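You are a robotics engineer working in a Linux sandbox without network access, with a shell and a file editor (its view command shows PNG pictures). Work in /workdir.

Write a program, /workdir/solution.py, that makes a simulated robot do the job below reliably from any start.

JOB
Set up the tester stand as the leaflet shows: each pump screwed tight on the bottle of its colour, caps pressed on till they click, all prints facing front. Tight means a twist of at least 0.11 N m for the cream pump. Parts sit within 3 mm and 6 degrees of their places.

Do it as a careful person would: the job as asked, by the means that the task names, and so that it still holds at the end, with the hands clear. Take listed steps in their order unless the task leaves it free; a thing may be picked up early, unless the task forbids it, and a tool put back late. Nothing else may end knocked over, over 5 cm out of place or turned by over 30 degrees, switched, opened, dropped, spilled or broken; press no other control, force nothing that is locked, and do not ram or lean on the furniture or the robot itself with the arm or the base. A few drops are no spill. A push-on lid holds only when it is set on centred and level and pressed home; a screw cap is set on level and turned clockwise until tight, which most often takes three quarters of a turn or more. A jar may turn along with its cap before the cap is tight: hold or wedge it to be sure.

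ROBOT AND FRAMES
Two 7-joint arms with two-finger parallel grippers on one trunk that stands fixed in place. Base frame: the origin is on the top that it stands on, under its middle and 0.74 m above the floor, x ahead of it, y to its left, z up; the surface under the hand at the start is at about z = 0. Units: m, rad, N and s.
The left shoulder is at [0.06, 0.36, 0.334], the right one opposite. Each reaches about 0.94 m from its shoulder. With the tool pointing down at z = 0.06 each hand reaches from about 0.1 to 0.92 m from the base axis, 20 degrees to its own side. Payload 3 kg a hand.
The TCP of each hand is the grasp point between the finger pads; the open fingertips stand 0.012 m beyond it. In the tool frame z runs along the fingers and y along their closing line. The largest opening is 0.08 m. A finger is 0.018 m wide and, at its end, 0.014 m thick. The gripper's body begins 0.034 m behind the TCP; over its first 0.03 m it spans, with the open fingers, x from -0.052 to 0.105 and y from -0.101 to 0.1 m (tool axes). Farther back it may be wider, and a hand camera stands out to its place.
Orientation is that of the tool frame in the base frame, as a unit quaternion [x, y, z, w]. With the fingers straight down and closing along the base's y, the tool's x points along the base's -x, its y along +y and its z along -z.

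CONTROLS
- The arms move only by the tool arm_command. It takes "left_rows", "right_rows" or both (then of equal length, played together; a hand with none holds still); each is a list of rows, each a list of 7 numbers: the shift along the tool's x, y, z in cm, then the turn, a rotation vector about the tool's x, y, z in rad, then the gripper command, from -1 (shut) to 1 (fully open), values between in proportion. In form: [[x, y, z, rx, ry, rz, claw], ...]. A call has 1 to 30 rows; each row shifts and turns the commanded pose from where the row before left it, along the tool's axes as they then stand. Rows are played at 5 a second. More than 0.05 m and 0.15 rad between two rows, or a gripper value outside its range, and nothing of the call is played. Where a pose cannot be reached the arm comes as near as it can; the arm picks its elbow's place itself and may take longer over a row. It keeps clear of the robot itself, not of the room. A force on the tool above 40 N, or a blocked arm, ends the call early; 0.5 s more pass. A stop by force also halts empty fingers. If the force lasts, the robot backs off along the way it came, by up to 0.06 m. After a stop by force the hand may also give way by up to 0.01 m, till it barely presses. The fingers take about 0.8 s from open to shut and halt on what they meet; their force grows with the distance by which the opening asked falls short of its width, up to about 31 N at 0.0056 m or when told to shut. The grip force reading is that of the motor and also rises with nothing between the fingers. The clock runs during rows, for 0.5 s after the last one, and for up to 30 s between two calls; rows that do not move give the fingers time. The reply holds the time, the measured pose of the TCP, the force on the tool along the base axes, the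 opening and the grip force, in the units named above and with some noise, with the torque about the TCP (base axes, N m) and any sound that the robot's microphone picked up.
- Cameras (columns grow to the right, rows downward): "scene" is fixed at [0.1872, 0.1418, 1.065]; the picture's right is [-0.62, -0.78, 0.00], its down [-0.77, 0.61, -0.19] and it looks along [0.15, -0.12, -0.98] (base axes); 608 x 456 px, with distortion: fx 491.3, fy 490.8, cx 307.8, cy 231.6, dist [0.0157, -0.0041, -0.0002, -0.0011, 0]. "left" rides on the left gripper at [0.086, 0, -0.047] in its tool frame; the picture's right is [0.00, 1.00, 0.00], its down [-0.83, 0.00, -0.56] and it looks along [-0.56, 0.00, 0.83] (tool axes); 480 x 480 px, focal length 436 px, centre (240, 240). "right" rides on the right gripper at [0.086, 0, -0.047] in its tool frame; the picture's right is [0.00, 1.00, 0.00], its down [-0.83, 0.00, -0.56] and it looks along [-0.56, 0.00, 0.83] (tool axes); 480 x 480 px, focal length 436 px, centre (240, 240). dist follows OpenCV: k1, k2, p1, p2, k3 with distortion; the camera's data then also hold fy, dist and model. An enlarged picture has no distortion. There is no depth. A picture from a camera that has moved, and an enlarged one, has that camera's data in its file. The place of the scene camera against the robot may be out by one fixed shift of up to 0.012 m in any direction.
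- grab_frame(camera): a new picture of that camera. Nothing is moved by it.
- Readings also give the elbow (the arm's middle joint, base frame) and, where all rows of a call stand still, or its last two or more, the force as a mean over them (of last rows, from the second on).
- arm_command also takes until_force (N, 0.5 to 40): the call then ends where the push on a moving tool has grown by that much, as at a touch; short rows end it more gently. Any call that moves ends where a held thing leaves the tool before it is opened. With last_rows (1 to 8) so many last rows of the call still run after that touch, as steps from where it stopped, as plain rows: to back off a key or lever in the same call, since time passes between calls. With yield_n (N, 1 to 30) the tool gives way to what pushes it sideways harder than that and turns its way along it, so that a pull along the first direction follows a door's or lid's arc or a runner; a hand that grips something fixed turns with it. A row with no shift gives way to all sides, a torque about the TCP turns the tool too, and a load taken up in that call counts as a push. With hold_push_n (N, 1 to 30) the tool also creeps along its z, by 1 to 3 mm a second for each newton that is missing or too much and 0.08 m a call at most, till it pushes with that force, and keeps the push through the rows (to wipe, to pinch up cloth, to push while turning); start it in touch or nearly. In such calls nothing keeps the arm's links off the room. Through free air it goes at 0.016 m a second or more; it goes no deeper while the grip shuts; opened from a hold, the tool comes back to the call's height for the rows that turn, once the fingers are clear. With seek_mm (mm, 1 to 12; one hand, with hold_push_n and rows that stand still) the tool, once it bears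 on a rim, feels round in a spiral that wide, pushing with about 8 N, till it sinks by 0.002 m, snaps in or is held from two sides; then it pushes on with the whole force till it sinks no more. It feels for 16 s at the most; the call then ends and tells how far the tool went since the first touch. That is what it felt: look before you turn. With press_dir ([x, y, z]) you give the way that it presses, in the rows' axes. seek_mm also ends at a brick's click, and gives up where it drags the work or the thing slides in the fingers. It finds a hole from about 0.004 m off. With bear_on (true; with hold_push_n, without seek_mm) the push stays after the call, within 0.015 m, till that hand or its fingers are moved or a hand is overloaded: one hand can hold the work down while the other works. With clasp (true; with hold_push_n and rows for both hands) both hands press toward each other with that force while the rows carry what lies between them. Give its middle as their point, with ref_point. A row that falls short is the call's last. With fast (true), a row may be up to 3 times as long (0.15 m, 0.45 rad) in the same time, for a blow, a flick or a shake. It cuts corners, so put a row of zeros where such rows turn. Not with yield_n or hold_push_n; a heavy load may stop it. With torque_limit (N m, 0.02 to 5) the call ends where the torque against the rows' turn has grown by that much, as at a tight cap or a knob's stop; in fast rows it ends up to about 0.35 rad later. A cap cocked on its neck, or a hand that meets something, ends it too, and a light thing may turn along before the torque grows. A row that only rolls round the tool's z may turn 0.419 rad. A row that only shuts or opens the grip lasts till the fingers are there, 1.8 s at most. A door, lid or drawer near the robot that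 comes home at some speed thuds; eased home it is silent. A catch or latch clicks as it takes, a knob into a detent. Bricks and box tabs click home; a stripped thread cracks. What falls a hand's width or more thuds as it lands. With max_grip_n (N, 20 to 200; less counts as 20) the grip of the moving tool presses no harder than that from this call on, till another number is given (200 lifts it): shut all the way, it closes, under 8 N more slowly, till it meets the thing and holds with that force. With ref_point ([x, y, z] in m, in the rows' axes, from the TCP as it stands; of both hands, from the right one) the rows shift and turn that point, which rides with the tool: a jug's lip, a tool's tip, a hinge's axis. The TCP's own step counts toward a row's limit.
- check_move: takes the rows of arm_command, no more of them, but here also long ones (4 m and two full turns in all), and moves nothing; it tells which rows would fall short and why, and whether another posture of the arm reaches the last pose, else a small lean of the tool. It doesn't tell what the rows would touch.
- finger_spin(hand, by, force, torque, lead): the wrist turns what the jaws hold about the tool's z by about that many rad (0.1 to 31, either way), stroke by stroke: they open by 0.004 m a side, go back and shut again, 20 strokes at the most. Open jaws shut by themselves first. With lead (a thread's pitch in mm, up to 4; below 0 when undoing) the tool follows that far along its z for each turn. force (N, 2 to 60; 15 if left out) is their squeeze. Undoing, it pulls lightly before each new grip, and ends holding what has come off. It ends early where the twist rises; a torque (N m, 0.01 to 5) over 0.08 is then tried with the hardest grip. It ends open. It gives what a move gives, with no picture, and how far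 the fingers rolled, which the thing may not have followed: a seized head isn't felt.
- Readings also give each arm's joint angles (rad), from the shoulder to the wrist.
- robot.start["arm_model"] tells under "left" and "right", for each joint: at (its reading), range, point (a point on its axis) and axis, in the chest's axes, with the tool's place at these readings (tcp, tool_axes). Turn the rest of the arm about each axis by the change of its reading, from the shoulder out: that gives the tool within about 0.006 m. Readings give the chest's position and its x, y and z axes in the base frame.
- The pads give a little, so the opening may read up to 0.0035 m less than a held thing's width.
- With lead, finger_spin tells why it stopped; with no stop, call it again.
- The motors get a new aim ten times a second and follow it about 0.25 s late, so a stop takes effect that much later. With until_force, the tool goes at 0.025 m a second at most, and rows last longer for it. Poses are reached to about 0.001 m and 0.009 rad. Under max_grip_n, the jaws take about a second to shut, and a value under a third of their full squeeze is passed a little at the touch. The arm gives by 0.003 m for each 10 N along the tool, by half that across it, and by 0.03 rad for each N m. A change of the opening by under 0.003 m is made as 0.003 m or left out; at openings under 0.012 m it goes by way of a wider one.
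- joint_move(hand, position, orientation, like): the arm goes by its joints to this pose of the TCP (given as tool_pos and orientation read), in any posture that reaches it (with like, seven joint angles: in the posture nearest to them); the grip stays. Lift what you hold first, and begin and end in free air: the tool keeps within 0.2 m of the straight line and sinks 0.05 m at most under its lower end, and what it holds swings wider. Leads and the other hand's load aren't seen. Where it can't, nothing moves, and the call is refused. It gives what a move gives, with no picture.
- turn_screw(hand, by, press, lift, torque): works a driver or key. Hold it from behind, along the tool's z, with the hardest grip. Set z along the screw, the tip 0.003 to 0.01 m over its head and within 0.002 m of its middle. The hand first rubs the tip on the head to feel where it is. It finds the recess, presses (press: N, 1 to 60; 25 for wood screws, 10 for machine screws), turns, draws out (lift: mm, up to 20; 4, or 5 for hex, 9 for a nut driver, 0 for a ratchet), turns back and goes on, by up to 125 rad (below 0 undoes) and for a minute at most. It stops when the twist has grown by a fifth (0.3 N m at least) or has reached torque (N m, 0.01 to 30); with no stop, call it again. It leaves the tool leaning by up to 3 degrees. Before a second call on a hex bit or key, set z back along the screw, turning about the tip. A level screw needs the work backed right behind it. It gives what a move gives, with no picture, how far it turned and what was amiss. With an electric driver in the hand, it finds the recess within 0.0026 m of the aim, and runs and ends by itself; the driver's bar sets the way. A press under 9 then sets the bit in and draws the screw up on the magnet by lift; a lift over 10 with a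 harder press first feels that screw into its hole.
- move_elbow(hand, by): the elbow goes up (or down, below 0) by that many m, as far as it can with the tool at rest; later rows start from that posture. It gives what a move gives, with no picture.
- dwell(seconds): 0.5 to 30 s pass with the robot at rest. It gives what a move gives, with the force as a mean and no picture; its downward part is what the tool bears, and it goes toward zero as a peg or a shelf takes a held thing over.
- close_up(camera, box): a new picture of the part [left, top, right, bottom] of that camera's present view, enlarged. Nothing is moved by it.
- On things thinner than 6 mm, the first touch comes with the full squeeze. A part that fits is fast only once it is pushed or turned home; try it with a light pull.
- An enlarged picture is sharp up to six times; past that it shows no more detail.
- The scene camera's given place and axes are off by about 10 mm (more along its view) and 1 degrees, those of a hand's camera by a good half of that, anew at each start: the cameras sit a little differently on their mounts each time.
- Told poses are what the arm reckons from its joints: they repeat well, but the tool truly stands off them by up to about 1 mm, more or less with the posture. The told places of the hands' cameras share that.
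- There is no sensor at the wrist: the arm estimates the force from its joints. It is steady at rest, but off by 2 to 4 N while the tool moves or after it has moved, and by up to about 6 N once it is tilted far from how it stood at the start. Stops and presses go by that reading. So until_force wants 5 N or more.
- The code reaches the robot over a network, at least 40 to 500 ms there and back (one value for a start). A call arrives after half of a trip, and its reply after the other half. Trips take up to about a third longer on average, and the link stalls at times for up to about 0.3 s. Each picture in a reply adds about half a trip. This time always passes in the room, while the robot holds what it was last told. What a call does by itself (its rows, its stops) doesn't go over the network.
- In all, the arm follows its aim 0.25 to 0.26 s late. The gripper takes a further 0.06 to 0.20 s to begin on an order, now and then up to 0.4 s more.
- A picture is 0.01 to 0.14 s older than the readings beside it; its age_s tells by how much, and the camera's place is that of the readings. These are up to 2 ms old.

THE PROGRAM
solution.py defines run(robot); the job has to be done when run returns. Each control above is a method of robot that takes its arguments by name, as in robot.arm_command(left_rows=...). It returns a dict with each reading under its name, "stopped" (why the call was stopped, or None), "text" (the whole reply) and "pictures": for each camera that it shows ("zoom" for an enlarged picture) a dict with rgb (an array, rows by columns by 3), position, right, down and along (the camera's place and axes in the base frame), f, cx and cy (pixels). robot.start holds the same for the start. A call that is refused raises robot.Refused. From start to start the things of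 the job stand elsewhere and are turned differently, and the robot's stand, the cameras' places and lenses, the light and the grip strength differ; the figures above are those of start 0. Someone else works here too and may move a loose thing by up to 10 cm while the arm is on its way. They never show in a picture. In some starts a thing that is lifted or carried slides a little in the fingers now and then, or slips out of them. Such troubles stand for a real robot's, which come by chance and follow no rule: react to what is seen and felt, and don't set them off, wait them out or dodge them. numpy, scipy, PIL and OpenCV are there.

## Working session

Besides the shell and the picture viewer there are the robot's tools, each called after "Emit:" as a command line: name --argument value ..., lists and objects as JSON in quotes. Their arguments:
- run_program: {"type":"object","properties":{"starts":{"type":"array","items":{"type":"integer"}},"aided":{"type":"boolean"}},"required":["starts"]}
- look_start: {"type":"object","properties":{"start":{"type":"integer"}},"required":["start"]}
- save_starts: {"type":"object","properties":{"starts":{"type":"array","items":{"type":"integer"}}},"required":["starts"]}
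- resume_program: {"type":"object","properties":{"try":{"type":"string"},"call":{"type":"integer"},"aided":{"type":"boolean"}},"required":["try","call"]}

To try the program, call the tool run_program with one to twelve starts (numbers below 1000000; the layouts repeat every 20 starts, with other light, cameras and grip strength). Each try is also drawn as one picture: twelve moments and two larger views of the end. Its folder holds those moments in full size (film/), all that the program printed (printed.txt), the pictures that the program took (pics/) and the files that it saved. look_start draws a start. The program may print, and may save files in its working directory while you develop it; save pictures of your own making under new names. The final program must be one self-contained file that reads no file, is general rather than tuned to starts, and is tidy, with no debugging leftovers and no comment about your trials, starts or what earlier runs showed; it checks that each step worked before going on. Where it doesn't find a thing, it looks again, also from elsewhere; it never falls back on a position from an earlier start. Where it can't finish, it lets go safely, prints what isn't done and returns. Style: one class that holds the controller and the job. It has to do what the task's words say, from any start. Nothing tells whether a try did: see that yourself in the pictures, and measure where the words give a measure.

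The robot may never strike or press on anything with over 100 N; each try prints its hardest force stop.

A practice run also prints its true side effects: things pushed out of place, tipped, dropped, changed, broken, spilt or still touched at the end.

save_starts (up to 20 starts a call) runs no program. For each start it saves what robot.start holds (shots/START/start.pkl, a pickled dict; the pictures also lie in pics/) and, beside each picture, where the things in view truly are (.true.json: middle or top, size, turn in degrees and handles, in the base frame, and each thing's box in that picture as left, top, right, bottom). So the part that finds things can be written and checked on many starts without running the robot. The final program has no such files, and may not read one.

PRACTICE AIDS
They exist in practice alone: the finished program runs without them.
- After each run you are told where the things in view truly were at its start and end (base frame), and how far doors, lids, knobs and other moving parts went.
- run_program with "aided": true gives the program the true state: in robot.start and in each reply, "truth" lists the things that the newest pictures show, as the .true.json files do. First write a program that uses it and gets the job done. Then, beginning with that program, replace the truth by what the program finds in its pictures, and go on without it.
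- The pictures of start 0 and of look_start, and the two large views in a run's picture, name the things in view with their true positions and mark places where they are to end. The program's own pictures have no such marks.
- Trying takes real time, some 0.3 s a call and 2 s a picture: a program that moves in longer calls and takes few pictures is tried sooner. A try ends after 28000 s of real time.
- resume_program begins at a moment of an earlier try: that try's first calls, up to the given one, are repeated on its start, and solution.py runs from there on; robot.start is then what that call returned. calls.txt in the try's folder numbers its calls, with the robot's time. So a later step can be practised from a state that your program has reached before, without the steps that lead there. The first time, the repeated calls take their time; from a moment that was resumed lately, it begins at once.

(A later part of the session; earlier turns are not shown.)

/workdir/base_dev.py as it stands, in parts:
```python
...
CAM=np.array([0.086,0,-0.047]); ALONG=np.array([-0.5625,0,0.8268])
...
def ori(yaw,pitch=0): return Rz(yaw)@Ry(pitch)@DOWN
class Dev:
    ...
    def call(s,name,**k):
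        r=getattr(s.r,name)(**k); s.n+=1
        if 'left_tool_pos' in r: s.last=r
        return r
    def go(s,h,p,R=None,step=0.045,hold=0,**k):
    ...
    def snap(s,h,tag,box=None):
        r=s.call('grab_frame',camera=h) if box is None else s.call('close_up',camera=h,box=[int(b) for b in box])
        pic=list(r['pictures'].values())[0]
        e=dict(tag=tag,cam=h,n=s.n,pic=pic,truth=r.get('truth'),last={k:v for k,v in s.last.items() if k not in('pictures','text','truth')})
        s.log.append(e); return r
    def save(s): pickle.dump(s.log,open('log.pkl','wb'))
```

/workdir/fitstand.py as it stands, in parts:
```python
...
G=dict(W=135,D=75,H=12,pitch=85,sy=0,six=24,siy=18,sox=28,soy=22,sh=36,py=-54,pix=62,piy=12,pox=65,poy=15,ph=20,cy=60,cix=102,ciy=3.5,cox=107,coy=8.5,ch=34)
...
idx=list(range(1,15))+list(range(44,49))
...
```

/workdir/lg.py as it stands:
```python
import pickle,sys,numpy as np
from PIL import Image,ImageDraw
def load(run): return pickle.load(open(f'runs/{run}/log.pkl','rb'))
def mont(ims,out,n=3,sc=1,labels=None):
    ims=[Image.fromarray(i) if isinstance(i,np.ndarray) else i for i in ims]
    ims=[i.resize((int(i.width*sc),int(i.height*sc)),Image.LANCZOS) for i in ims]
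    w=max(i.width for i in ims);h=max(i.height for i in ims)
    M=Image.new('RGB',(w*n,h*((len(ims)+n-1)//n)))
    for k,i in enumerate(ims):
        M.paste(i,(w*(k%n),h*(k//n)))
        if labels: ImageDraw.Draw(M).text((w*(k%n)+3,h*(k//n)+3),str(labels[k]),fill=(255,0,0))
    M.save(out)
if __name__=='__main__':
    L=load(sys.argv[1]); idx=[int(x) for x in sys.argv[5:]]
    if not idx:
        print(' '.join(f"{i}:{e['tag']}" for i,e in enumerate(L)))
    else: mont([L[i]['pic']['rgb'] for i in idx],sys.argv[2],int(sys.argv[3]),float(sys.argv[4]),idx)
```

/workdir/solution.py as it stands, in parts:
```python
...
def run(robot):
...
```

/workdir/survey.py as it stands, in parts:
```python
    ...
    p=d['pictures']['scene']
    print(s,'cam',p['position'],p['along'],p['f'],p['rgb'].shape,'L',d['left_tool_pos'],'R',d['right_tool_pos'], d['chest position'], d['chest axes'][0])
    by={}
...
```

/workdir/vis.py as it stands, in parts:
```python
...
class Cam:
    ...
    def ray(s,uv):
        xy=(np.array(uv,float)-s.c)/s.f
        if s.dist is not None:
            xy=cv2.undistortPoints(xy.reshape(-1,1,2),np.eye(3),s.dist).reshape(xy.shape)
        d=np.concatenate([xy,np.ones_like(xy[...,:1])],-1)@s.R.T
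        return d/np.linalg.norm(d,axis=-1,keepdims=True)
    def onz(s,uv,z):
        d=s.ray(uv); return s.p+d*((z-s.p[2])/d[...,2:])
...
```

View /workdir/pics/a.png

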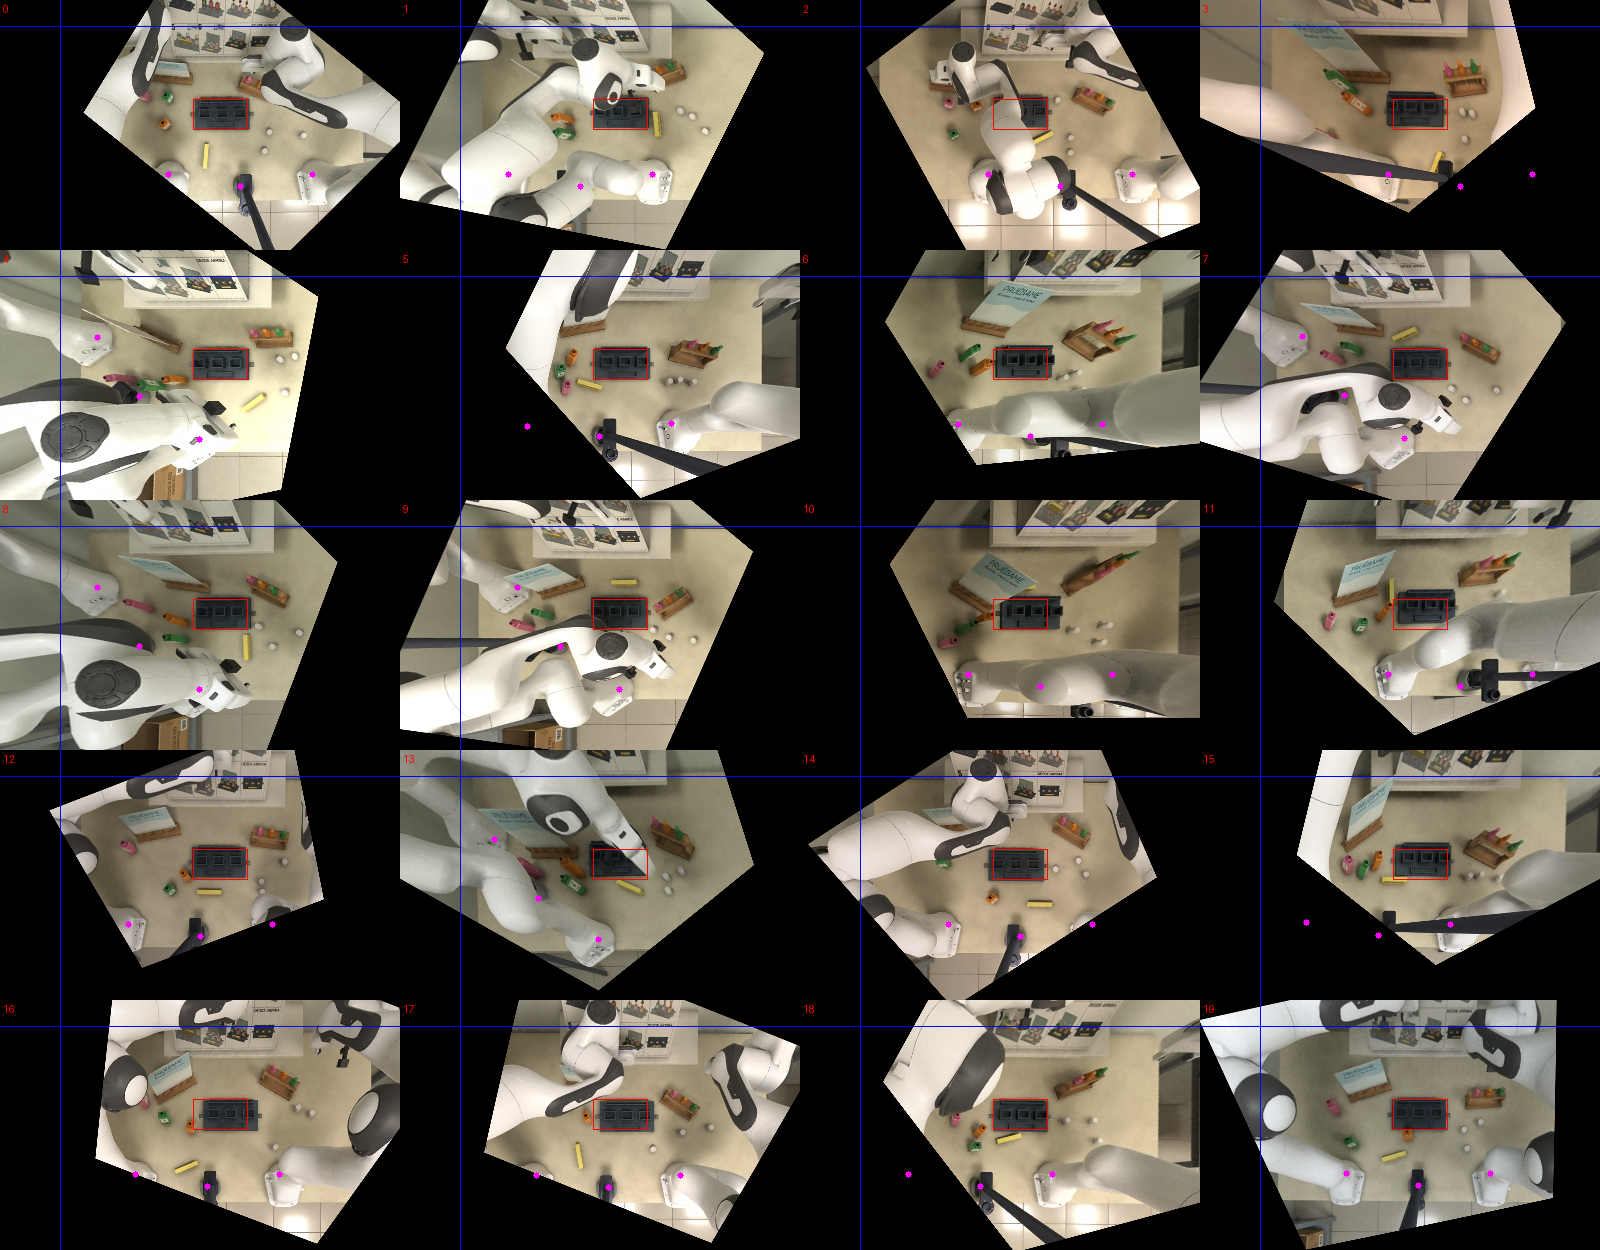

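```bash
cd /workdir
cat > kin_dev.py <<'E'
def rot(axis,a):
    a=np.asarray(a,float)[...,None,None]; K=np.cross(np.eye(3),axis)
    return np.eye(3)+np.sin(a)*K+(1-np.cos(a))*(K@K)
def turn(axis,u,v):
    return np.arctan2(np.cross(u,v)@axis,(u*v).sum(-1)-(u@axis)*(v@axis))
def two_turns(a,b,u,v,sign):
    """angles with rot(a,ta) rot(b,tb) u = v for square axes a,b"""
    al,be=v@a,u@b; g=(u*u).sum(-1)-al**2-be**2
    z=al[...,None]*a+be[...,None]*b+(sign*np.sqrt(np.maximum(g,0)))[...,None]*np.cross(a,b)
    return turn(a,z,v),turn(b,u,z),g>=0
def mv(R,v): return np.einsum('...ij,...j->...i',R,v)
class Arm:
    def __init__(s,start,h):
        m=start['arm_model'][h]; c=np.array(start['chest position'])
        s.at=np.array(m['at']); s.lim=np.array(m['range']); s.pt=np.array(m['point'])+c; s.ax=np.array(m['axis']); s.ax/=np.linalg.norm(s.ax,axis=1,keepdims=True)
        s.tcp=np.array(m['tcp'])+c; s.R0=Rot.from_matrix(np.array(m['tool_axes']).T).as_matrix()
    def frames(s,q):
        q=np.asarray(q,float); R=np.broadcast_to(np.eye(3),q.shape[:-1]+(3,3)); t=np.zeros(q.shape[:-1]+(3,)); out=[]
        for i in range(7):
            Ri=rot(s.ax[i],q[...,i]-s.at[i]); t=t+mv(R,s.pt[i]-Ri@s.pt[i]); R=R@Ri; out.append((R,t))
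        return out
    def fk(s,q):
        R,t=s.frames(q)[-1]; return R@s.tcp+t,R@s.R0
    def ik(s,p,Rt,q7=None):
        a,P=s.ax,s.pt
        if q7 is None: q7=np.arange(s.lim[6,0],s.lim[6,1],0.04)
        Rg=Rt@s.R0.T; R7=rot(a[6],s.at[6]-q7); G=Rg@R7; t=mv(Rg,P[6]-R7@P[6]-s.tcp)+p
        w=G@P[4]+t; d2=((w-P[0])**2).sum(-1); u,v=P[4]-P[3],P[0]-P[3]
        c=(u@u+v@v-d2)/(2*np.linalg.norm(u)*np.linalg.norm(v)); out=[]
        t0=turn(a[3],u,v)
        for s4 in(1,-1):
            t4=t0+s4*np.arccos(np.clip(c,-1,1)); R4=rot(a[3],t4)
            A=mv(np.swapaxes(G,-1,-2),P[0]-t)-P[4]; B=mv(np.swapaxes(R4,-1,-2),v)-u
            for s5 in(1,-1):
                t5,t6,ok=two_turns(a[4],a[5],A,B,s5); ok=ok&(np.abs(c)<1)
                M=G@np.swapaxes(R4@rot(a[4],t5)@rot(a[5],t6),-1,-2)
                for s1 in(1,-1):
                    t1,t2,ok2=two_turns(a[0],a[1],np.broadcast_to(a[2],A.shape),M@a[2],s1)
                    N=np.swapaxes(rot(a[0],t1)@rot(a[1],t2),-1,-2)@M; t3=turn(a[2],np.broadcast_to(a[1],A.shape),N@a[1])
                    q=np.stack([t1,t2,t3,t4,t5,t6,q7-s.at[6]],-1)+s.at; mid=s.lim.mean(1); q=(q-mid+np.pi)%(2*np.pi)-np.pi+mid
                    out.append(q[ok&ok2&(q>s.lim[:,0]).all(1)&(q<s.lim[:,1]).all(1)])
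        return np.concatenate(out)
E
cat base_dev.py kin_dev.py > t.py; cat >> t.py <<'E'
import lg
st=pickle.load(open('shots/0/start.pkl','rb')); A={h:Arm(st,h) for h in('left','right')}
for e in lg.load('004_start0')[1::6]:
    h=e['cam']
    if h=='scene': continue
    l=e['last']; p,R=A[h].fk(l[h+'_joint angles']); t=time.time(); Q=A[h].ik(p,R); t=time.time()-t
    pp,RR=A[h].fk(Q)
    print(h,(1000*(p-l[h+'_tool_pos'])).round(1),len(Q),np.abs(pp-p).max().round(4),np.abs(RR-R).max().round(4),np.abs(Q-l[h+'_joint angles']).max(1).min().round(3),round(t,4))
Q=A['right'].ik(np.array([0.276,-0.369,0.02]),ori(0)); print(Q[::4].round(2))
E
python3 t.py
```

```text
left [0.3 0.1 0.1] 117 0.0 0.0 0.138 0.0033
left [-0.1  0.3 -0.4] 51 0.0 0.0 0.001 0.0029
left [0.4 0.  0.3] 97 0.0 0.0 0.098 0.0028
left [ 0.1 -0.3 -0. ] 6 0.0 0.0 0.006 0.0028
left [-0.1  0.1 -0.5] 10 0.0 0.0 0.036 0.0028
right [ 0.2 -0.8 -0.3] 87 0.0001 0.0 0.13 0.0028
right [-0.4  0.6  0.1] 76 0.0001 0.0 0.027 0.0029
right [0.6 0.2 0.1] 97 0.0001 0.0 0.054 0.0029
right [ 0.3 -0.3 -0. ] 80 0.0001 0.0 0.018 0.0028
right [ 0.  -0.4 -0.5] 83 0.0001 0.0 0.016 0.0028
[[-2.49 -0.3   2.86  2.89  2.02  0.09 -1.65]
 [-2.11 -0.34  2.54  2.93  1.94  0.21 -1.49]
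 [-1.68 -0.5   2.2   2.97  1.89  0.42 -1.33]
 [-1.35 -0.8   2.04  3.01  1.91  0.75 -1.17]
 [ 1.12 -1.01 -2.02  3.03 -1.96  0.97  0.99]
 [ 1.39 -0.65 -2.08  2.99 -1.89  0.59  1.15]
 [ 1.77 -0.41 -2.33  2.95 -1.9   0.31  1.31]
 [ 2.2  -0.32 -2.69  2.91 -1.97  0.15  1.47]
 [-0.08  0.35 -0.07  2.71 -2.86 -0.09 -3.57]
 [ 0.01  0.35  0.09  2.72  2.75 -0.08 -2.65]
 [ 0.04  0.34  0.11  2.74  2.63 -0.07 -2.49]
 [ 0.08  0.33  0.11  2.76  2.51 -0.06 -2.33]
 [ 0.13  0.32  0.1   2.79  2.39 -0.04 -2.17]
 [ 0.22  0.31  0.05  2.82  2.27 -0.02 -2.01]
 [ 0.35  0.3  -0.04  2.85  2.16  0.01 -1.85]
 [ 0.57  0.3  -0.22  2.88  2.05  0.07 -1.69]
 [ 0.93  0.32 -0.52  2.92  1.95  0.17 -1.53]
 [ 1.36  0.44 -0.87  2.96  1.89  0.35 -1.37]
 [ 1.72  0.71 -1.08  3.    1.9   0.65 -1.21]
 [ 1.98  1.08 -1.11  3.03  1.97  1.03 -1.05]
 [-1.83  0.74  1.09  3.   -1.9   0.68  1.11]
 [-1.48  0.46  0.89  2.96 -1.89  0.37  1.27]
 [-1.04  0.33  0.54  2.92 -1.95  0.18  1.43]
 [-0.68  0.3   0.24  2.89 -2.04  0.08  1.59]
 [-0.45  0.3   0.05  2.85 -2.15  0.02  1.75]
 [-0.31  0.31 -0.05  2.82 -2.26 -0.02  1.91]
 [-0.22  0.32 -0.09  2.79 -2.38 -0.04  2.07]
 [-0.9   0.61  1.04  3.03  1.19 -0.56 -1.09]]
```

```bash
cd /workdir; cat base_dev.py kin_dev.py > solution.py; cat >> solution.py <<'E'
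def run(robot):
    D=Dev(robot); rad=np.radians; A={h:Arm(robot.start,h) for h in('left','right')}
    def jm(h,p,R,ref=None):
        Q=A[h].ik(np.array(p,float),R,np.arange(-3.6,2.05,0.01)); q0=np.array(D.last[h+'_joint angles'])
        if ref is None: ref=np.array([q0[0],0,0,2.2,0,1,q0[6]]); w=np.array([0.01,0.01,1,0,1,0,0.01])
        else: w=np.array([1,1,1,0,1,0,0.01])
        if not len(Q): print('noik',p); return
        q=Q[(((Q-ref)*w)**2).sum(1).argmin()]; t=D.last['time']
        try: r=D.call('joint_move',hand=h,position=[float(x) for x in p],orientation=[float(x) for x in Rot.from_matrix(R).as_quat()],like=[float(x) for x in q])
        except robot.Refused as e: print('REF',p,q.round(2),e); return
        print(h,np.round(p,3),'dq',np.abs(q-q0).max().round(2),'dt',round(r['time']-t,2),'err',(np.array(r[h+'_joint angles'])-q).round(3),(1000*(np.array(r[h+'_tool_pos'])-p)).round(1),r['stopped'],'|',r['text'].split('time:')[0][:200],r['text'].split('chest axes')[-1][55:])
    def view(h,X,yaw,d,pitch=0):
        R=ori(rad(yaw),pitch); jm(h,np.array(X)-R@(ALONG*d+CAM),R)
    def zoom(X,w,tag):
        p=robot.start['pictures']['scene']; d=np.array(X)-p['position']; z=d@p['along']
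        q=np.array([p['cx']+p['f']*(d@p['right'])/z,p['cy']+p['f']*(d@p['down'])/z]); w=w*p['f']/z
        D.snap('scene',tag,[max(0,q[0]-w*1.33),max(0,q[1]-w),min(607,q[0]+w*1.33),min(455,q[1]+w)])
    D.go('right',[0.38,-0.2,0.4]); D.go('left',[0.42,0.37,0.42])
    jm('right',[0.25,-0.65,0.45],ori(-0.9))
    for yaw,d,pi in [(0,.42,0),(0,.42,.4),(-30,.42,0)]:
        view('left',[0.547,0.353,0.1],yaw,d,pi); D.snap('left','card')
    for yaw,d,pi in [(-60,.3,0),(0,.3,0.55),(-30,.3,-.2)]:
        view('left',[0.445,0.474,0.05],yaw,d,pi); D.snap('left','bottle'); D.snap('left','bottlez',(160,160,320,320))
    view('left',[0.6,0.42,0.13],0,0.5,-0.3); D.snap('left','shelf')
    view('left',[0.6,0.42,0.13],40,0.5,-0.0); D.snap('left','shelf')
    view('left',[0.75,0.85,0.0],50,0.75,-0.3); D.snap('left','corner')
    view('left',[0.55,0.85,0.0],80,0.6,-0.1); D.snap('left','corner')
    view('left',[0.684,0.1,0.27],-20,0.5,-0.5); D.snap('left','leaflet')
    view('left',[0.0,0.0,0.15],-140,0.5,-0.4); D.snap('left','pole')
    view('left',[0.0,0.0,0.4],-140,0.5,-0.9); D.snap('left','pole')
    jm('left',[0.3,0.55,0.45],ori(0.5))
    view('right',[0.0,0.0,0.15],140,0.5,-0.4); D.snap('right','pole')
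    view('right',[0.0,0.0,0.4],140,0.5,-0.9); D.snap('right','pole')
    view('right',[0.6,-0.2,0.13],0,0.5,-0.3); D.snap('right','shelf')
    view('right',[0.6,-0.2,0.13],30,0.5,-0.0); D.snap('right','shelf')
    jm('right',[0.3,-0.45,0.35],ori(0))
    # left hand seen by the right camera
    for yaw in (0,90,180):
        jm('left',[0.40,0.12,0.30],ori(rad(-yaw)))
        view('right',[0.40,0.12,0.36],90,0.38,-0.97); D.snap('right','hand')
    jm('left',[0.3,0.55,0.45],ori(0.5))
    jm('right',[0.4,-0.4,0.35],ori(0))
    # near-base postures
    for ref in ([0.1,0.3,0.1,2.8,2.3,0,-2],[-0.7,0.3,0.3,2.9,-2.1,0.1,1.5]):
        jm('right',[0.276,-0.40,0.2],ori(0),np.array(ref))
        print(robot.check_move(right_rows=[[0,0,18,0,0,0,1]])['text'])
        D.go('right',[0.276,-0.40,0.03]); print(D.last['right_joint angles']); D.snap('scene','near')
        D.go('right',[0.276,-0.40,0.2]); print(D.last['right_joint angles'])
        jm('right',[0.4,-0.4,0.35],ori(0))
    D.save()
E
```

```text
(no output)
```

Emit:
run_program --starts '[0]'

```text
start 0: the program ran to its end; ended at 95 s after 63 calls; force stops 0; side effects: none; picture: runs/005_start0/film.png
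truly, at the start (base frame, m): hand cream bottle middle [0.435, 0.359, 0.048], turned -31.0 degrees; hand cream bottle middle [0.445, 0.474, 0.048], turned -103.0 degrees; hand cream bottle middle [0.31, 0.375, 0.048], turned -45.0 degrees; poster card middle [0.547, 0.353, 0.098], turned -96.0 degrees; price block middle [0.153, 0.182, 0.013], turned -5.0 degrees; cream pump middle [0.462, -0.121, 0.064], turned -111.0 degrees; dust cap middle [0.177, -0.104, 0.015], turned -109.0 degrees; cream pump middle [0.5, -0.018, 0.064], turned -111.0 degrees; dust cap middle [0.269, -0.129, 0.015], turned -70.0 degrees; cream pump middle [0.481, -0.07, 0.064], turned -111.0 degrees; dust cap middle [0.251, -0.294, 0.015], turned -144.0 degrees; pump rack middle [0.481, -0.07, 0.037], turned -111.0 degrees; leaflet middle [0.684, 0.1, 0.273], turned -90.0 degrees; card rest middle [0.547, 0.353, 0.016], turned -96.0 degrees
truly, at the end (base frame, m): hand cream bottle middle [0.435, 0.359, 0.048], turned -31.0 degrees; hand cream bottle middle [0.445, 0.474, 0.048], turned -103.0 degrees; hand cream bottle middle [0.31, 0.375, 0.048], turned -45.0 degrees; poster card middle [0.547, 0.353, 0.098], turned -96.0 degrees; price block middle [0.153, 0.182, 0.013], turned -5.0 degrees; cream pump middle [0.462, -0.121, 0.064], turned -111.0 degrees; dust cap middle [0.177, -0.104, 0.015], turned -109.0 degrees; cream pump middle [0.5, -0.018, 0.064], turned -111.0 degrees; dust cap middle [0.269, -0.129, 0.015], turned -70.0 degrees; cream pump middle [0.481, -0.07, 0.064], turned -111.0 degrees; dust cap middle [0.251, -0.294, 0.015], turned -144.0 degrees
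ft [0.3  0.55 0.45] dq 2.2 dt 4.0 err [ 0.017  0.    -0.01   0.001 -0.009 -0.002  0.011] [ 0.5  0.  -0.3] None |  
right [ 0.247 -0.207  0.411] dq 1.83 dt 3.5 err [ 0.006 -0.002 -0.007 -0.001 -0.001 -0.001  0.002] [-0.1 -0.4  0.2] None |  1.0]]
right [ 0.313 -0.263  0.475] dq 0.59 dt 2.0 err [ 0.034 -0.002 -0.027 -0.    -0.005 -0.008  0.012] [0.4 0.  0.2] None |  1.0]]
right [ 0.305 -0.2    0.422] dq 3.0 dt 5.1 err [-0.018  0.001  0.015 -0.001  0.017 -0.    -0.017] [-0.1  0.3 -0.2] None |  
right [ 0.431 -0.298  0.496] dq 0.97 dt 2.4 err [ 0.002  0.003 -0.001 -0.002 -0.     0.001 -0.003] [ 0.2  0.2 -0.3] None |  
right [ 0.3  -0.45  0.35] dq 0.63 dt 2.2 err [ 0.007 -0.001 -0.01   0.001 -0.003 -0.004  0.007] [ 0.  -0.1 -0.2] None |  1.0]]
left [0.4  0.12 0.3 ] dq 1.25 dt 2.8 err [-0.026  0.     0.025 -0.002  0.01   0.001 -0.001] [-0.1 -0.3  0.1] None |  1.0]]
right [ 0.4   -0.173  0.406] dq 1.36 dt 3.1 err [-0.007  0.006  0.007 -0.002  0.005  0.004 -0.002] [0.  0.  0.2] None |  1.0]]
left [0.4  0.12 0.3 ] dq 1.57 dt 3.2 err [ 0.005  0.002 -0.005 -0.002 -0.002  0.003  0.002] [0.2 0.  0. ] None |  
right [ 0.4   -0.173  0.406] dq 0.01 dt 0.8 err [-0.007  0.006  0.007 -0.002  0.007  0.002  0.   ] [-0.2  0.2  0.2] None |  
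left [0.4  0.12 0.3 ] dq 1.57 dt 3.2 err [ 0.015  0.    -0.013  0.001 -0.007 -0.002  0.003] [ 0.   0.3 -0.5] None |  
right [ 0.4   -0.173  0.406] dq 0.01 dt 0.9 err [-0.007  0.006  0.007 -0.002  0.007  0.002  0.   ] [-0.2  0.2  0.2] None |  
left [0.3  0.55 0.45] dq 2.35 dt 4.3 err [ 0.029  0.    -0.021 -0.    -0.014 -0.     0.022] [-0.2  0.1  0.2] None |  
right [ 0.4  -0.4   0.35] dq 1.33 dt 2.7 err [ 0.007  0.004 -0.007 -0.004 -0.006  0.004  0.008] [ 0.3  0.  -0.2] None |  
noik [0.276, -0.4, 0.2]
every row is in reach
short right [ 0.276 -0.4    0.03 ] 0.123 0.003 time: 83.1
[-1.079, -1.14, 1.347, 3.033, 1.297, 1.166, -0.96]
short right [ 0.276 -0.4    0.2  ] 0.0708 0.002 time: 84.2
[-1.079, -1.14, 1.347, 3.032, 1.297, 1.166, -0.96]
right [ 0.4  -0.4   0.35] dq 1.34 dt 3.0 err [ 0.005  0.001 -0.005  0.002 -0.003 -0.003  0.001] [ 0.2 -0.1 -0.4] None |  
noik [0.276, -0.4, 0.2]
every row is in reach
short right [ 0.276 -0.4    0.03 ] 0.1259 0.003 time: 90.8
[-1.075, -1.143, 1.332, 3.035, 1.288, 1.168, -0.963]
short right [ 0.276 -0.4    0.2  ] 0.0689 0.002 time: 91.9
[-1.075, -1.141, 1.332, 3.033, 1.286, 1.168, -0.962]
right [ 0.4  -0.4   0.35] dq 1.33 dt 3.0 err [ 0.003  0.002 -0.005 -0.002 -0.     0.002  0.   ] [ 0.1  0.  -0.1] None |
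```

```bash
cd /workdir; cut -c1-220 runs/005_start0/printed.txt | head -18; python3 lg.py 005_start0 x 1 1; python3 lg.py 005_start0 pics/a.png 4 0.8 0 1 9 10 11 12 13 14 15 16 17 18; python3 lg.py 005_start0 pics/b.png 3 1 20 21 22
```

```text
right [ 0.25 -0.65  0.45] dq 1.46 dt 3.2 err [ 0.008 -0.001 -0.008  0.003 -0.002 -0.001  0.001] [-0.9 -0.1 -0.6] None |  1.0]]
left [0.397 0.353 0.4  ] dq 0.1 dt 1.0 err [-0.002  0.001  0.002 -0.001  0.001 -0.002  0.001] [ 0.6 -0.4 -0.4] None |  
left [0.526 0.353 0.435] dq 0.75 dt 3.1 err [ 0.033 -0.001 -0.032  0.    -0.003 -0.     0.006] [-0.2  0.1  0.5] None |  
left [0.417 0.428 0.4  ] dq 0.73 dt 2.2 err [ 0.018  0.003 -0.015 -0.003 -0.008  0.003  0.003] [-0.2  0.4  0.1] None |  1.0]]
left [0.404 0.546 0.251] dq 0.83 dt 2.2 err [-0.002  0.     0.002  0.001  0.002 -0.001  0.001] [ 0.1 -0.1  0.1] None |  
left [0.48  0.474 0.265] dq 1.37 dt 3.2 err [-0.044  0.002  0.044 -0.002 -0.003  0.003  0.004] [-0.2  0.1 -0.1] None |  1.0]]
left [0.34  0.535 0.231] dq 1.09 dt 2.8 err [ 0.015 -0.003 -0.02   0.003 -0.016 -0.005  0.007] [-0.8  0.4 -0.3] None |  1.0]]
left [0.305 0.42  0.422] dq 0.99 dt 2.7 err [ 0.006 -0.006 -0.005  0.004 -0.006 -0.005  0.003] [-0.4  0.2 -0.5] None |  1.0]]
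left [0.45  0.294 0.496] dq 1.12 dt 2.6 err [ 0.007  0.001 -0.004 -0.002 -0.003  0.002  0.   ] [ 0.1 -0.4  0.1] None |  1.0]]
left [0.435 0.474 0.448] dq 0.51 dt 1.9 err [ 0.003 -0.001 -0.003  0.002 -0.    -0.003  0.003] [-0.2  0.3  0.1] None |  1.0]]
left [0.499 0.559 0.422] dq 0.41 dt 1.8 err [-0.001  0.003  0.    -0.004 -0.001  0.003 -0.001] [ 0.2  0.4 -0.4] None |  1.0]]
left [0.358 0.219 0.498] dq 0.92 dt 2.5 err [-0.003 -0.004  0.003  0.003  0.005 -0.002 -0.001] [-0.7 -0.3 -0.3] None |  
left [0.247 0.207 0.411] dq 2.02 dt 3.7 err [ 0.015 -0.    -0.011  0.001 -0.008 -0.004  0.011] [ 0.   0.1 -0.4] None |  
left [0.313 0.263 0.475] dq 0.6 dt 2.1 err [ 0.034  0.001 -0.025 -0.001 -0.007 -0.008  0.012] [ 0.4  0.3 -0.2] None |  
left [0.3  0.55 0.45] dq 2.2 dt 4.0 err [ 0.017  0.    -0.01   0.001 -0.009 -0.002  0.011] [ 0.5  0.  -0.3] None |  
right [ 0.247 -0.207  0.411] dq 1.83 dt 3.5 err [ 0.006 -0.002 -0.007 -0.001 -0.001 -0.001  0.002] [-0.1 -0.4  0.2] None |  1.0]]
right [ 0.313 -0.263  0.475] dq 0.59 dt 2.0 err [ 0.034 -0.002 -0.027 -0.    -0.005 -0.008  0.012] [0.4 0.  0.2] None |  1.0]]
right [ 0.305 -0.2    0.422] dq 3.0 dt 5.1 err [-0.018  0.001  0.015 -0.001  0.017 -0.    -0.017] [-0.1  0.3 -0.2] None |  
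0:card 1:card 2:card 3:bottle 4:bottlez 5:bottle 6:bottlez 7:bottle 8:bottlez 9:shelf 10:shelf 11:corner 12:corner 13:leaflet 14:pole 15:pole 16:pole 17:pole 18:shelf 19:shelf 20:hand 21:hand 22:hand 23:near 24:near
```

View /workdir/pics/a.png

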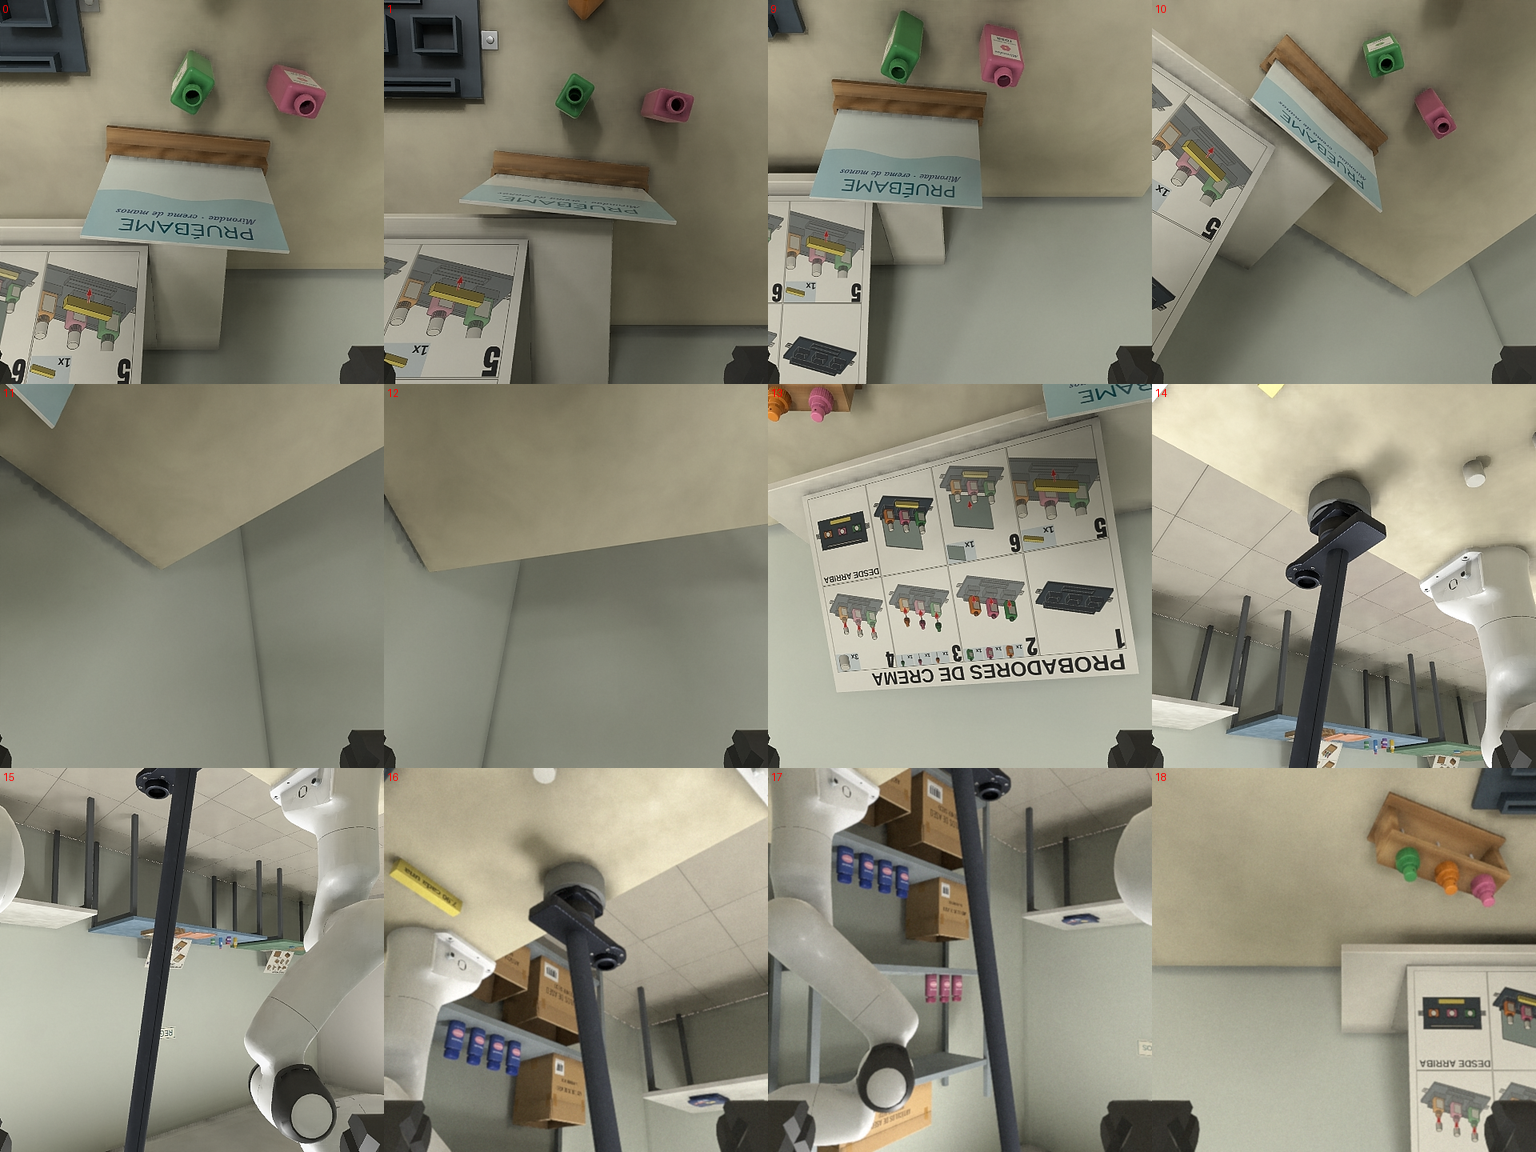

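View /workdir/pics/b.png

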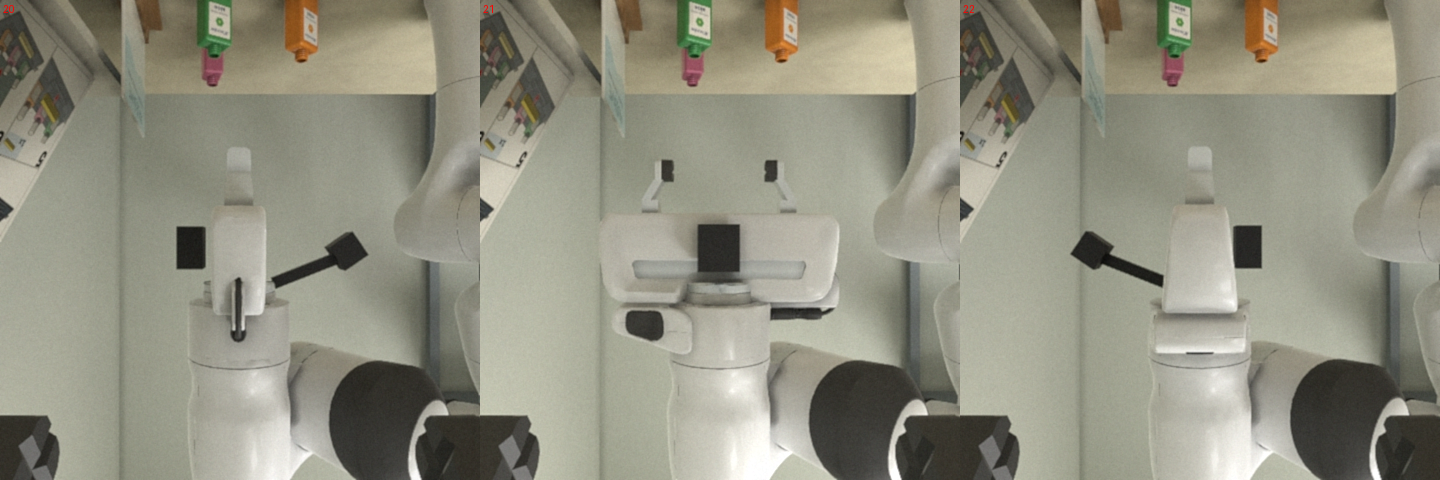

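```bash
cd /workdir; cat > meas.py <<'E'
import lg,numpy as np
from vis import *
np.set_printoptions(precision=4,suppress=True)
x=np.load('fit0.npy'); L=lg.load('005_start0')
def C(i,L=L): return Cam(L[i]['pic'],x[3:9] if L[i]['cam']=='left' else x[9:15])
def m(i,u,v,n=4,sc=0.8,w=384):
    return np.array([(u%w)/sc,(v%w)/sc])
def tri(obs):
    A=np.zeros((3,3));b=np.zeros(3)
    for i,uv in obs:
        c=C(i); d=c.ray(uv); M=np.eye(3)-np.outer(d,d); A+=M;b+=M@c.p
    return np.linalg.solve(A,b)
if __name__=='__main__':
  print('shelf back-left',C(9).onz(m(9,945,263),.14),C(0).onz(m(0,220,348),.14),tri([(9,m(9,945,263)),(0,m(0,220,348)),(10,m(10,1249,267))]))
  print('shelf front-left',C(1).onz(m(1,613,222),.14))
  print('shelf front-right',C(18).onz(m(18,1341,951),.14),C(18).onz(m(18,1342,944),.12),'back',C(18).onz(m(18,1346,1032),.14))
  print('table corner',C(11).onz(m(11,161,569),0),C(10).onz(m(10,1414,296),0))
  print('room corner',tri([(11,m(11,255,650)),(12,m(12,508,650))]),tri([(10,m(10,1500,330)),(12,m(12,508,650))]))
  print('leaflet',C(13).onz(m(13,805,493),.14),C(13).onz(m(13,1099,416),.14),C(13).onz(m(13,836,692),.405),C(13).onz(m(13,1138,673),.405))
  print('pole base top',tri([(14,m(14,1337,549)),(16,m(16,578,935))]),'plate front',tri([(14,m(14,1375,527)),(16,m(16,541,905))]),'knob',tri([(14,m(14,1305,582)),(16,m(16,607,961))]),'foot',tri([(14,m(14,1340,490)),(16,m(16,575,875))]))
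  for a,b in(((14,m(14,1304,760)),(16,m(16,607,1145))),((15,m(15,138,1145)),(17,m(17,1008,1145)))): print('pole',tri([a,b]))
  # hand in tool frame, pictures 20..22
  from scipy.spatial.transform import Rotation as Rot
  def hand(i,uvs,ax,val=0):
      l=L[i]['last']; p=np.array(l['left_tool_pos']);R=Rot.from_quat(l['left_orientation']).as_matrix(); c=C(i); o=(c.p-p)@R; d=c.ray(np.array(uvs,float))@R
      return o+d*((val-o[ax])/d[:,ax])[:,None]
  print('side20',hand(20,[(176,226),(205,269),(346,232),(368,251),(348,270),(325,250),(274,282),(190,300),(289,300),(190,400),(289,400)],1))
  print('front21',hand(21,[(181,160),(194,160),(176,178),(162,203),(162,213),(180,213),(182,185),(120,214),(358,214),(133,303),(350,303),(133,312),(133,340),(200,353),(357,318),(284,160),(297,160),(316,213)],0))
  print('box21',hand(21,[(218,224),(260,272)],0,-.052))
  for i,y in((20,.1),(22,-.1)): print(i,hand(i,[(213,207),(266,207),(213,314),(266,314)] if i==20 else [(212,206),(268,206),(203,310),(277,310),(194,330),(287,330)],1,y if (C(i).p-np.array(L[i]['last']['left_tool_pos']))@Rot.from_quat(L[i]['last']['left_orientation']).as_matrix()[:,1]*y>0 else -y))
E
python3 meas.py; python3 lg.py 005_start0 pics/a.png 3 1 4 6 8
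```

```text
shelf back-left [0.793  0.4003 0.14  ] [0.7946 0.401  0.14  ] [0.7956 0.3998 0.1381]
shelf front-left [0.5701 0.3997 0.14  ]
shelf front-right [ 0.5636 -0.2004  0.14  ] [ 0.5725 -0.1991  0.12  ] back [ 0.7981 -0.1913  0.14  ]
table corner [0.7756 0.7963 0.    ] [0.7766 0.7925 0.    ]
room corner [0.5494 0.6894 0.2889] [0.6488 0.8702 0.1215]
leaflet [ 0.5876 -0.1049  0.14  ] [0.5928 0.311  0.14  ] [ 0.7365 -0.1105  0.405 ] [0.7377 0.3085 0.405 ]
pole base top [-0.0076 -0.0012  0.0983] plate front [ 0.0721 -0.0047  0.1002] knob [-0.0851 -0.0017  0.1133] foot [-0.0009 -0.0013 -0.0221]
pole [-0.062  -0.0007  0.3748]
pole [-0.1252 -0.0027  0.6918]
side20 [[-0.0534  0.     -0.044 ]
 [-0.0284  0.     -0.0812]
 [ 0.0935  0.     -0.0495]
 [ 0.1125  0.     -0.0659]
 [ 0.0952  0.     -0.0823]
 [ 0.0754  0.     -0.065 ]
 [ 0.0313  0.     -0.0926]
 [-0.0414  0.     -0.108 ]
 [ 0.0442  0.     -0.1081]
 [-0.0415  0.     -0.1945]
 [ 0.044   0.     -0.1945]]
front21 [[ 0.      0.049   0.0128]
 [ 0.      0.0377  0.0128]
 [ 0.      0.0533 -0.0028]
 [ 0.      0.0654 -0.0244]
 [ 0.      0.0654 -0.0331]
 [ 0.      0.0499 -0.0331]
 [ 0.      0.0481 -0.0089]
 [ 0.      0.1018 -0.0339]
 [ 0.     -0.104  -0.0341]
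 [ 0.      0.0905 -0.1109]
 [ 0.     -0.097  -0.111 ]
 [ 0.      0.0905 -0.1187]
 [ 0.      0.0905 -0.1429]
 [ 0.      0.0326 -0.1542]
 [ 0.     -0.1031 -0.1239]
 [ 0.     -0.0401  0.0127]
 [ 0.     -0.0514  0.0127]
 [ 0.     -0.0678 -0.0332]]
box21 [[-0.052   0.0143 -0.0446]
 [-0.052  -0.017  -0.0804]]
20 [[-0.0147 -0.1    -0.0352]
 [ 0.0189 -0.1    -0.0352]
 [-0.0149 -0.1    -0.1032]
 [ 0.0188 -0.1    -0.1032]]
22 [[ 0.0163  0.1    -0.0355]
 [-0.0193  0.1    -0.0356]
 [ 0.0223  0.1    -0.1016]
 [-0.0248  0.1    -0.1018]
 [ 0.0281  0.1    -0.1143]
 [-0.0311  0.1    -0.1146]]
```

View /workdir/pics/a.png

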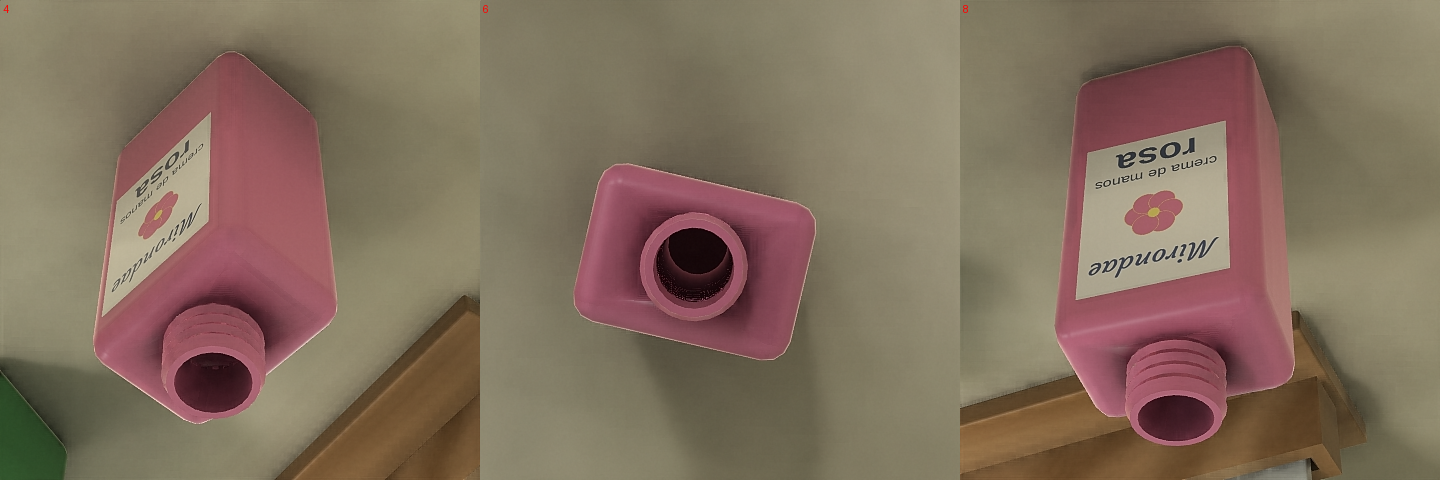

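```bash
cd /workdir
cat > col.py <<'E'
import pickle,json,numpy as np,lg,cv2
from vis import *
import matplotlib; matplotlib.use('Agg')
E
python3 col.py; cat > col.py <<'E'
import pickle,json,numpy as np,lg,cv2
from vis import *
from meas import C,m
np.set_printoptions(precision=3,suppress=True)
print('side wall',[ (lambda c,d:c.p+d*(0.795-c.p[0])/d[0])(C(i),C(i).ray(m(i,*uv))) for i,uv in((11,(255,650)),(12,(508,650)))])
def chroma(rgb):
    v=cv2.GaussianBlur(rgb.astype(np.float32),(0,0),0.8); s=v.sum(-1)+30
    return np.stack([(v[...,0]-v[...,1])/s*1.5,((v[...,0]+v[...,1])/2-v[...,2])/s*1.5*1.15],-1),s
def norm(rgb,tab): return rgb.astype(np.float32)*(np.array([165,155,125])/tab)
# scatter of chroma for whole pictures, table-normalised
ims=[]
def table(rgb):
    c,s=chroma(rgb); ok=(s>200)&(c[...,1]>0.05)&(c[...,1]<0.3)
    H,xe,ye=np.histogram2d(c[ok][:,0],c[ok][:,1],bins=[np.arange(-.1,.2,.005),np.arange(0,.32,.005)]); H=cv2.GaussianBlur(H,(0,0),1.5); i,j=np.unravel_index(H.argmax(),H.shape)
    k=ok&(np.hypot(c[...,0]-xe[i],c[...,1]-ye[j])<0.02); return np.median(rgb[k],0)
pics=[e['pic']['rgb'] for e in (lg.load('004_start0')[i] for i in (1,15,30,38,51))]+[lg.load('005_start0')[0]['pic']['rgb']]+[pickle.load(open(f'shots/{s}/start.pkl','rb'))['pictures']['scene']['rgb'] for s in (3,4,8,12,17,19)]
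for rgb in pics:
    t=table(rgb); n=norm(rgb,t); c,s=chroma(n); print(t,end=' ')
    P=np.full((380,380,3),255,np.uint8)
    for g in np.arange(-.4,.71,.1):
        k=int((g+.45)*320); col=(150,150,150) if abs(g)<.01 else (230,230,230); P[:,k]=col; P[379-int((g+.35)*320) if g>-.35 else 0,:]=col
    u=np.clip(((c[...,0]+.45)*320).astype(int),0,379); v=np.clip(379-((c[...,1]+.35)*320).astype(int),0,379); P[v,u]=np.clip(n,0,255); ims.append(P)
lg.mont(ims,'pics/a.png',4)
E
python3 col.py
```

```text
side wall [array([0.795, 1.188, 0.025]), array([ 0.795,  1.218, -0.168])]
[168. 161. 137.] [157. 150. 124.] [164. 156. 129.] [161. 153. 128.] [172. 164. 137.] [130. 123.  99.] [163. 138. 104.] [207. 196. 160.] [157. 151. 122.] [145. 132. 108.] [181. 165. 136.] [141. 137. 118.] Traceback (most recent call last):
  File "/workdir/col.py", line 3, in <module>
    import matplotlib; matplotlib.use('Agg')
    ^^^^^^^^^^^^^^^^^
ModuleNotFoundError: No module named 'matplotlib'
```

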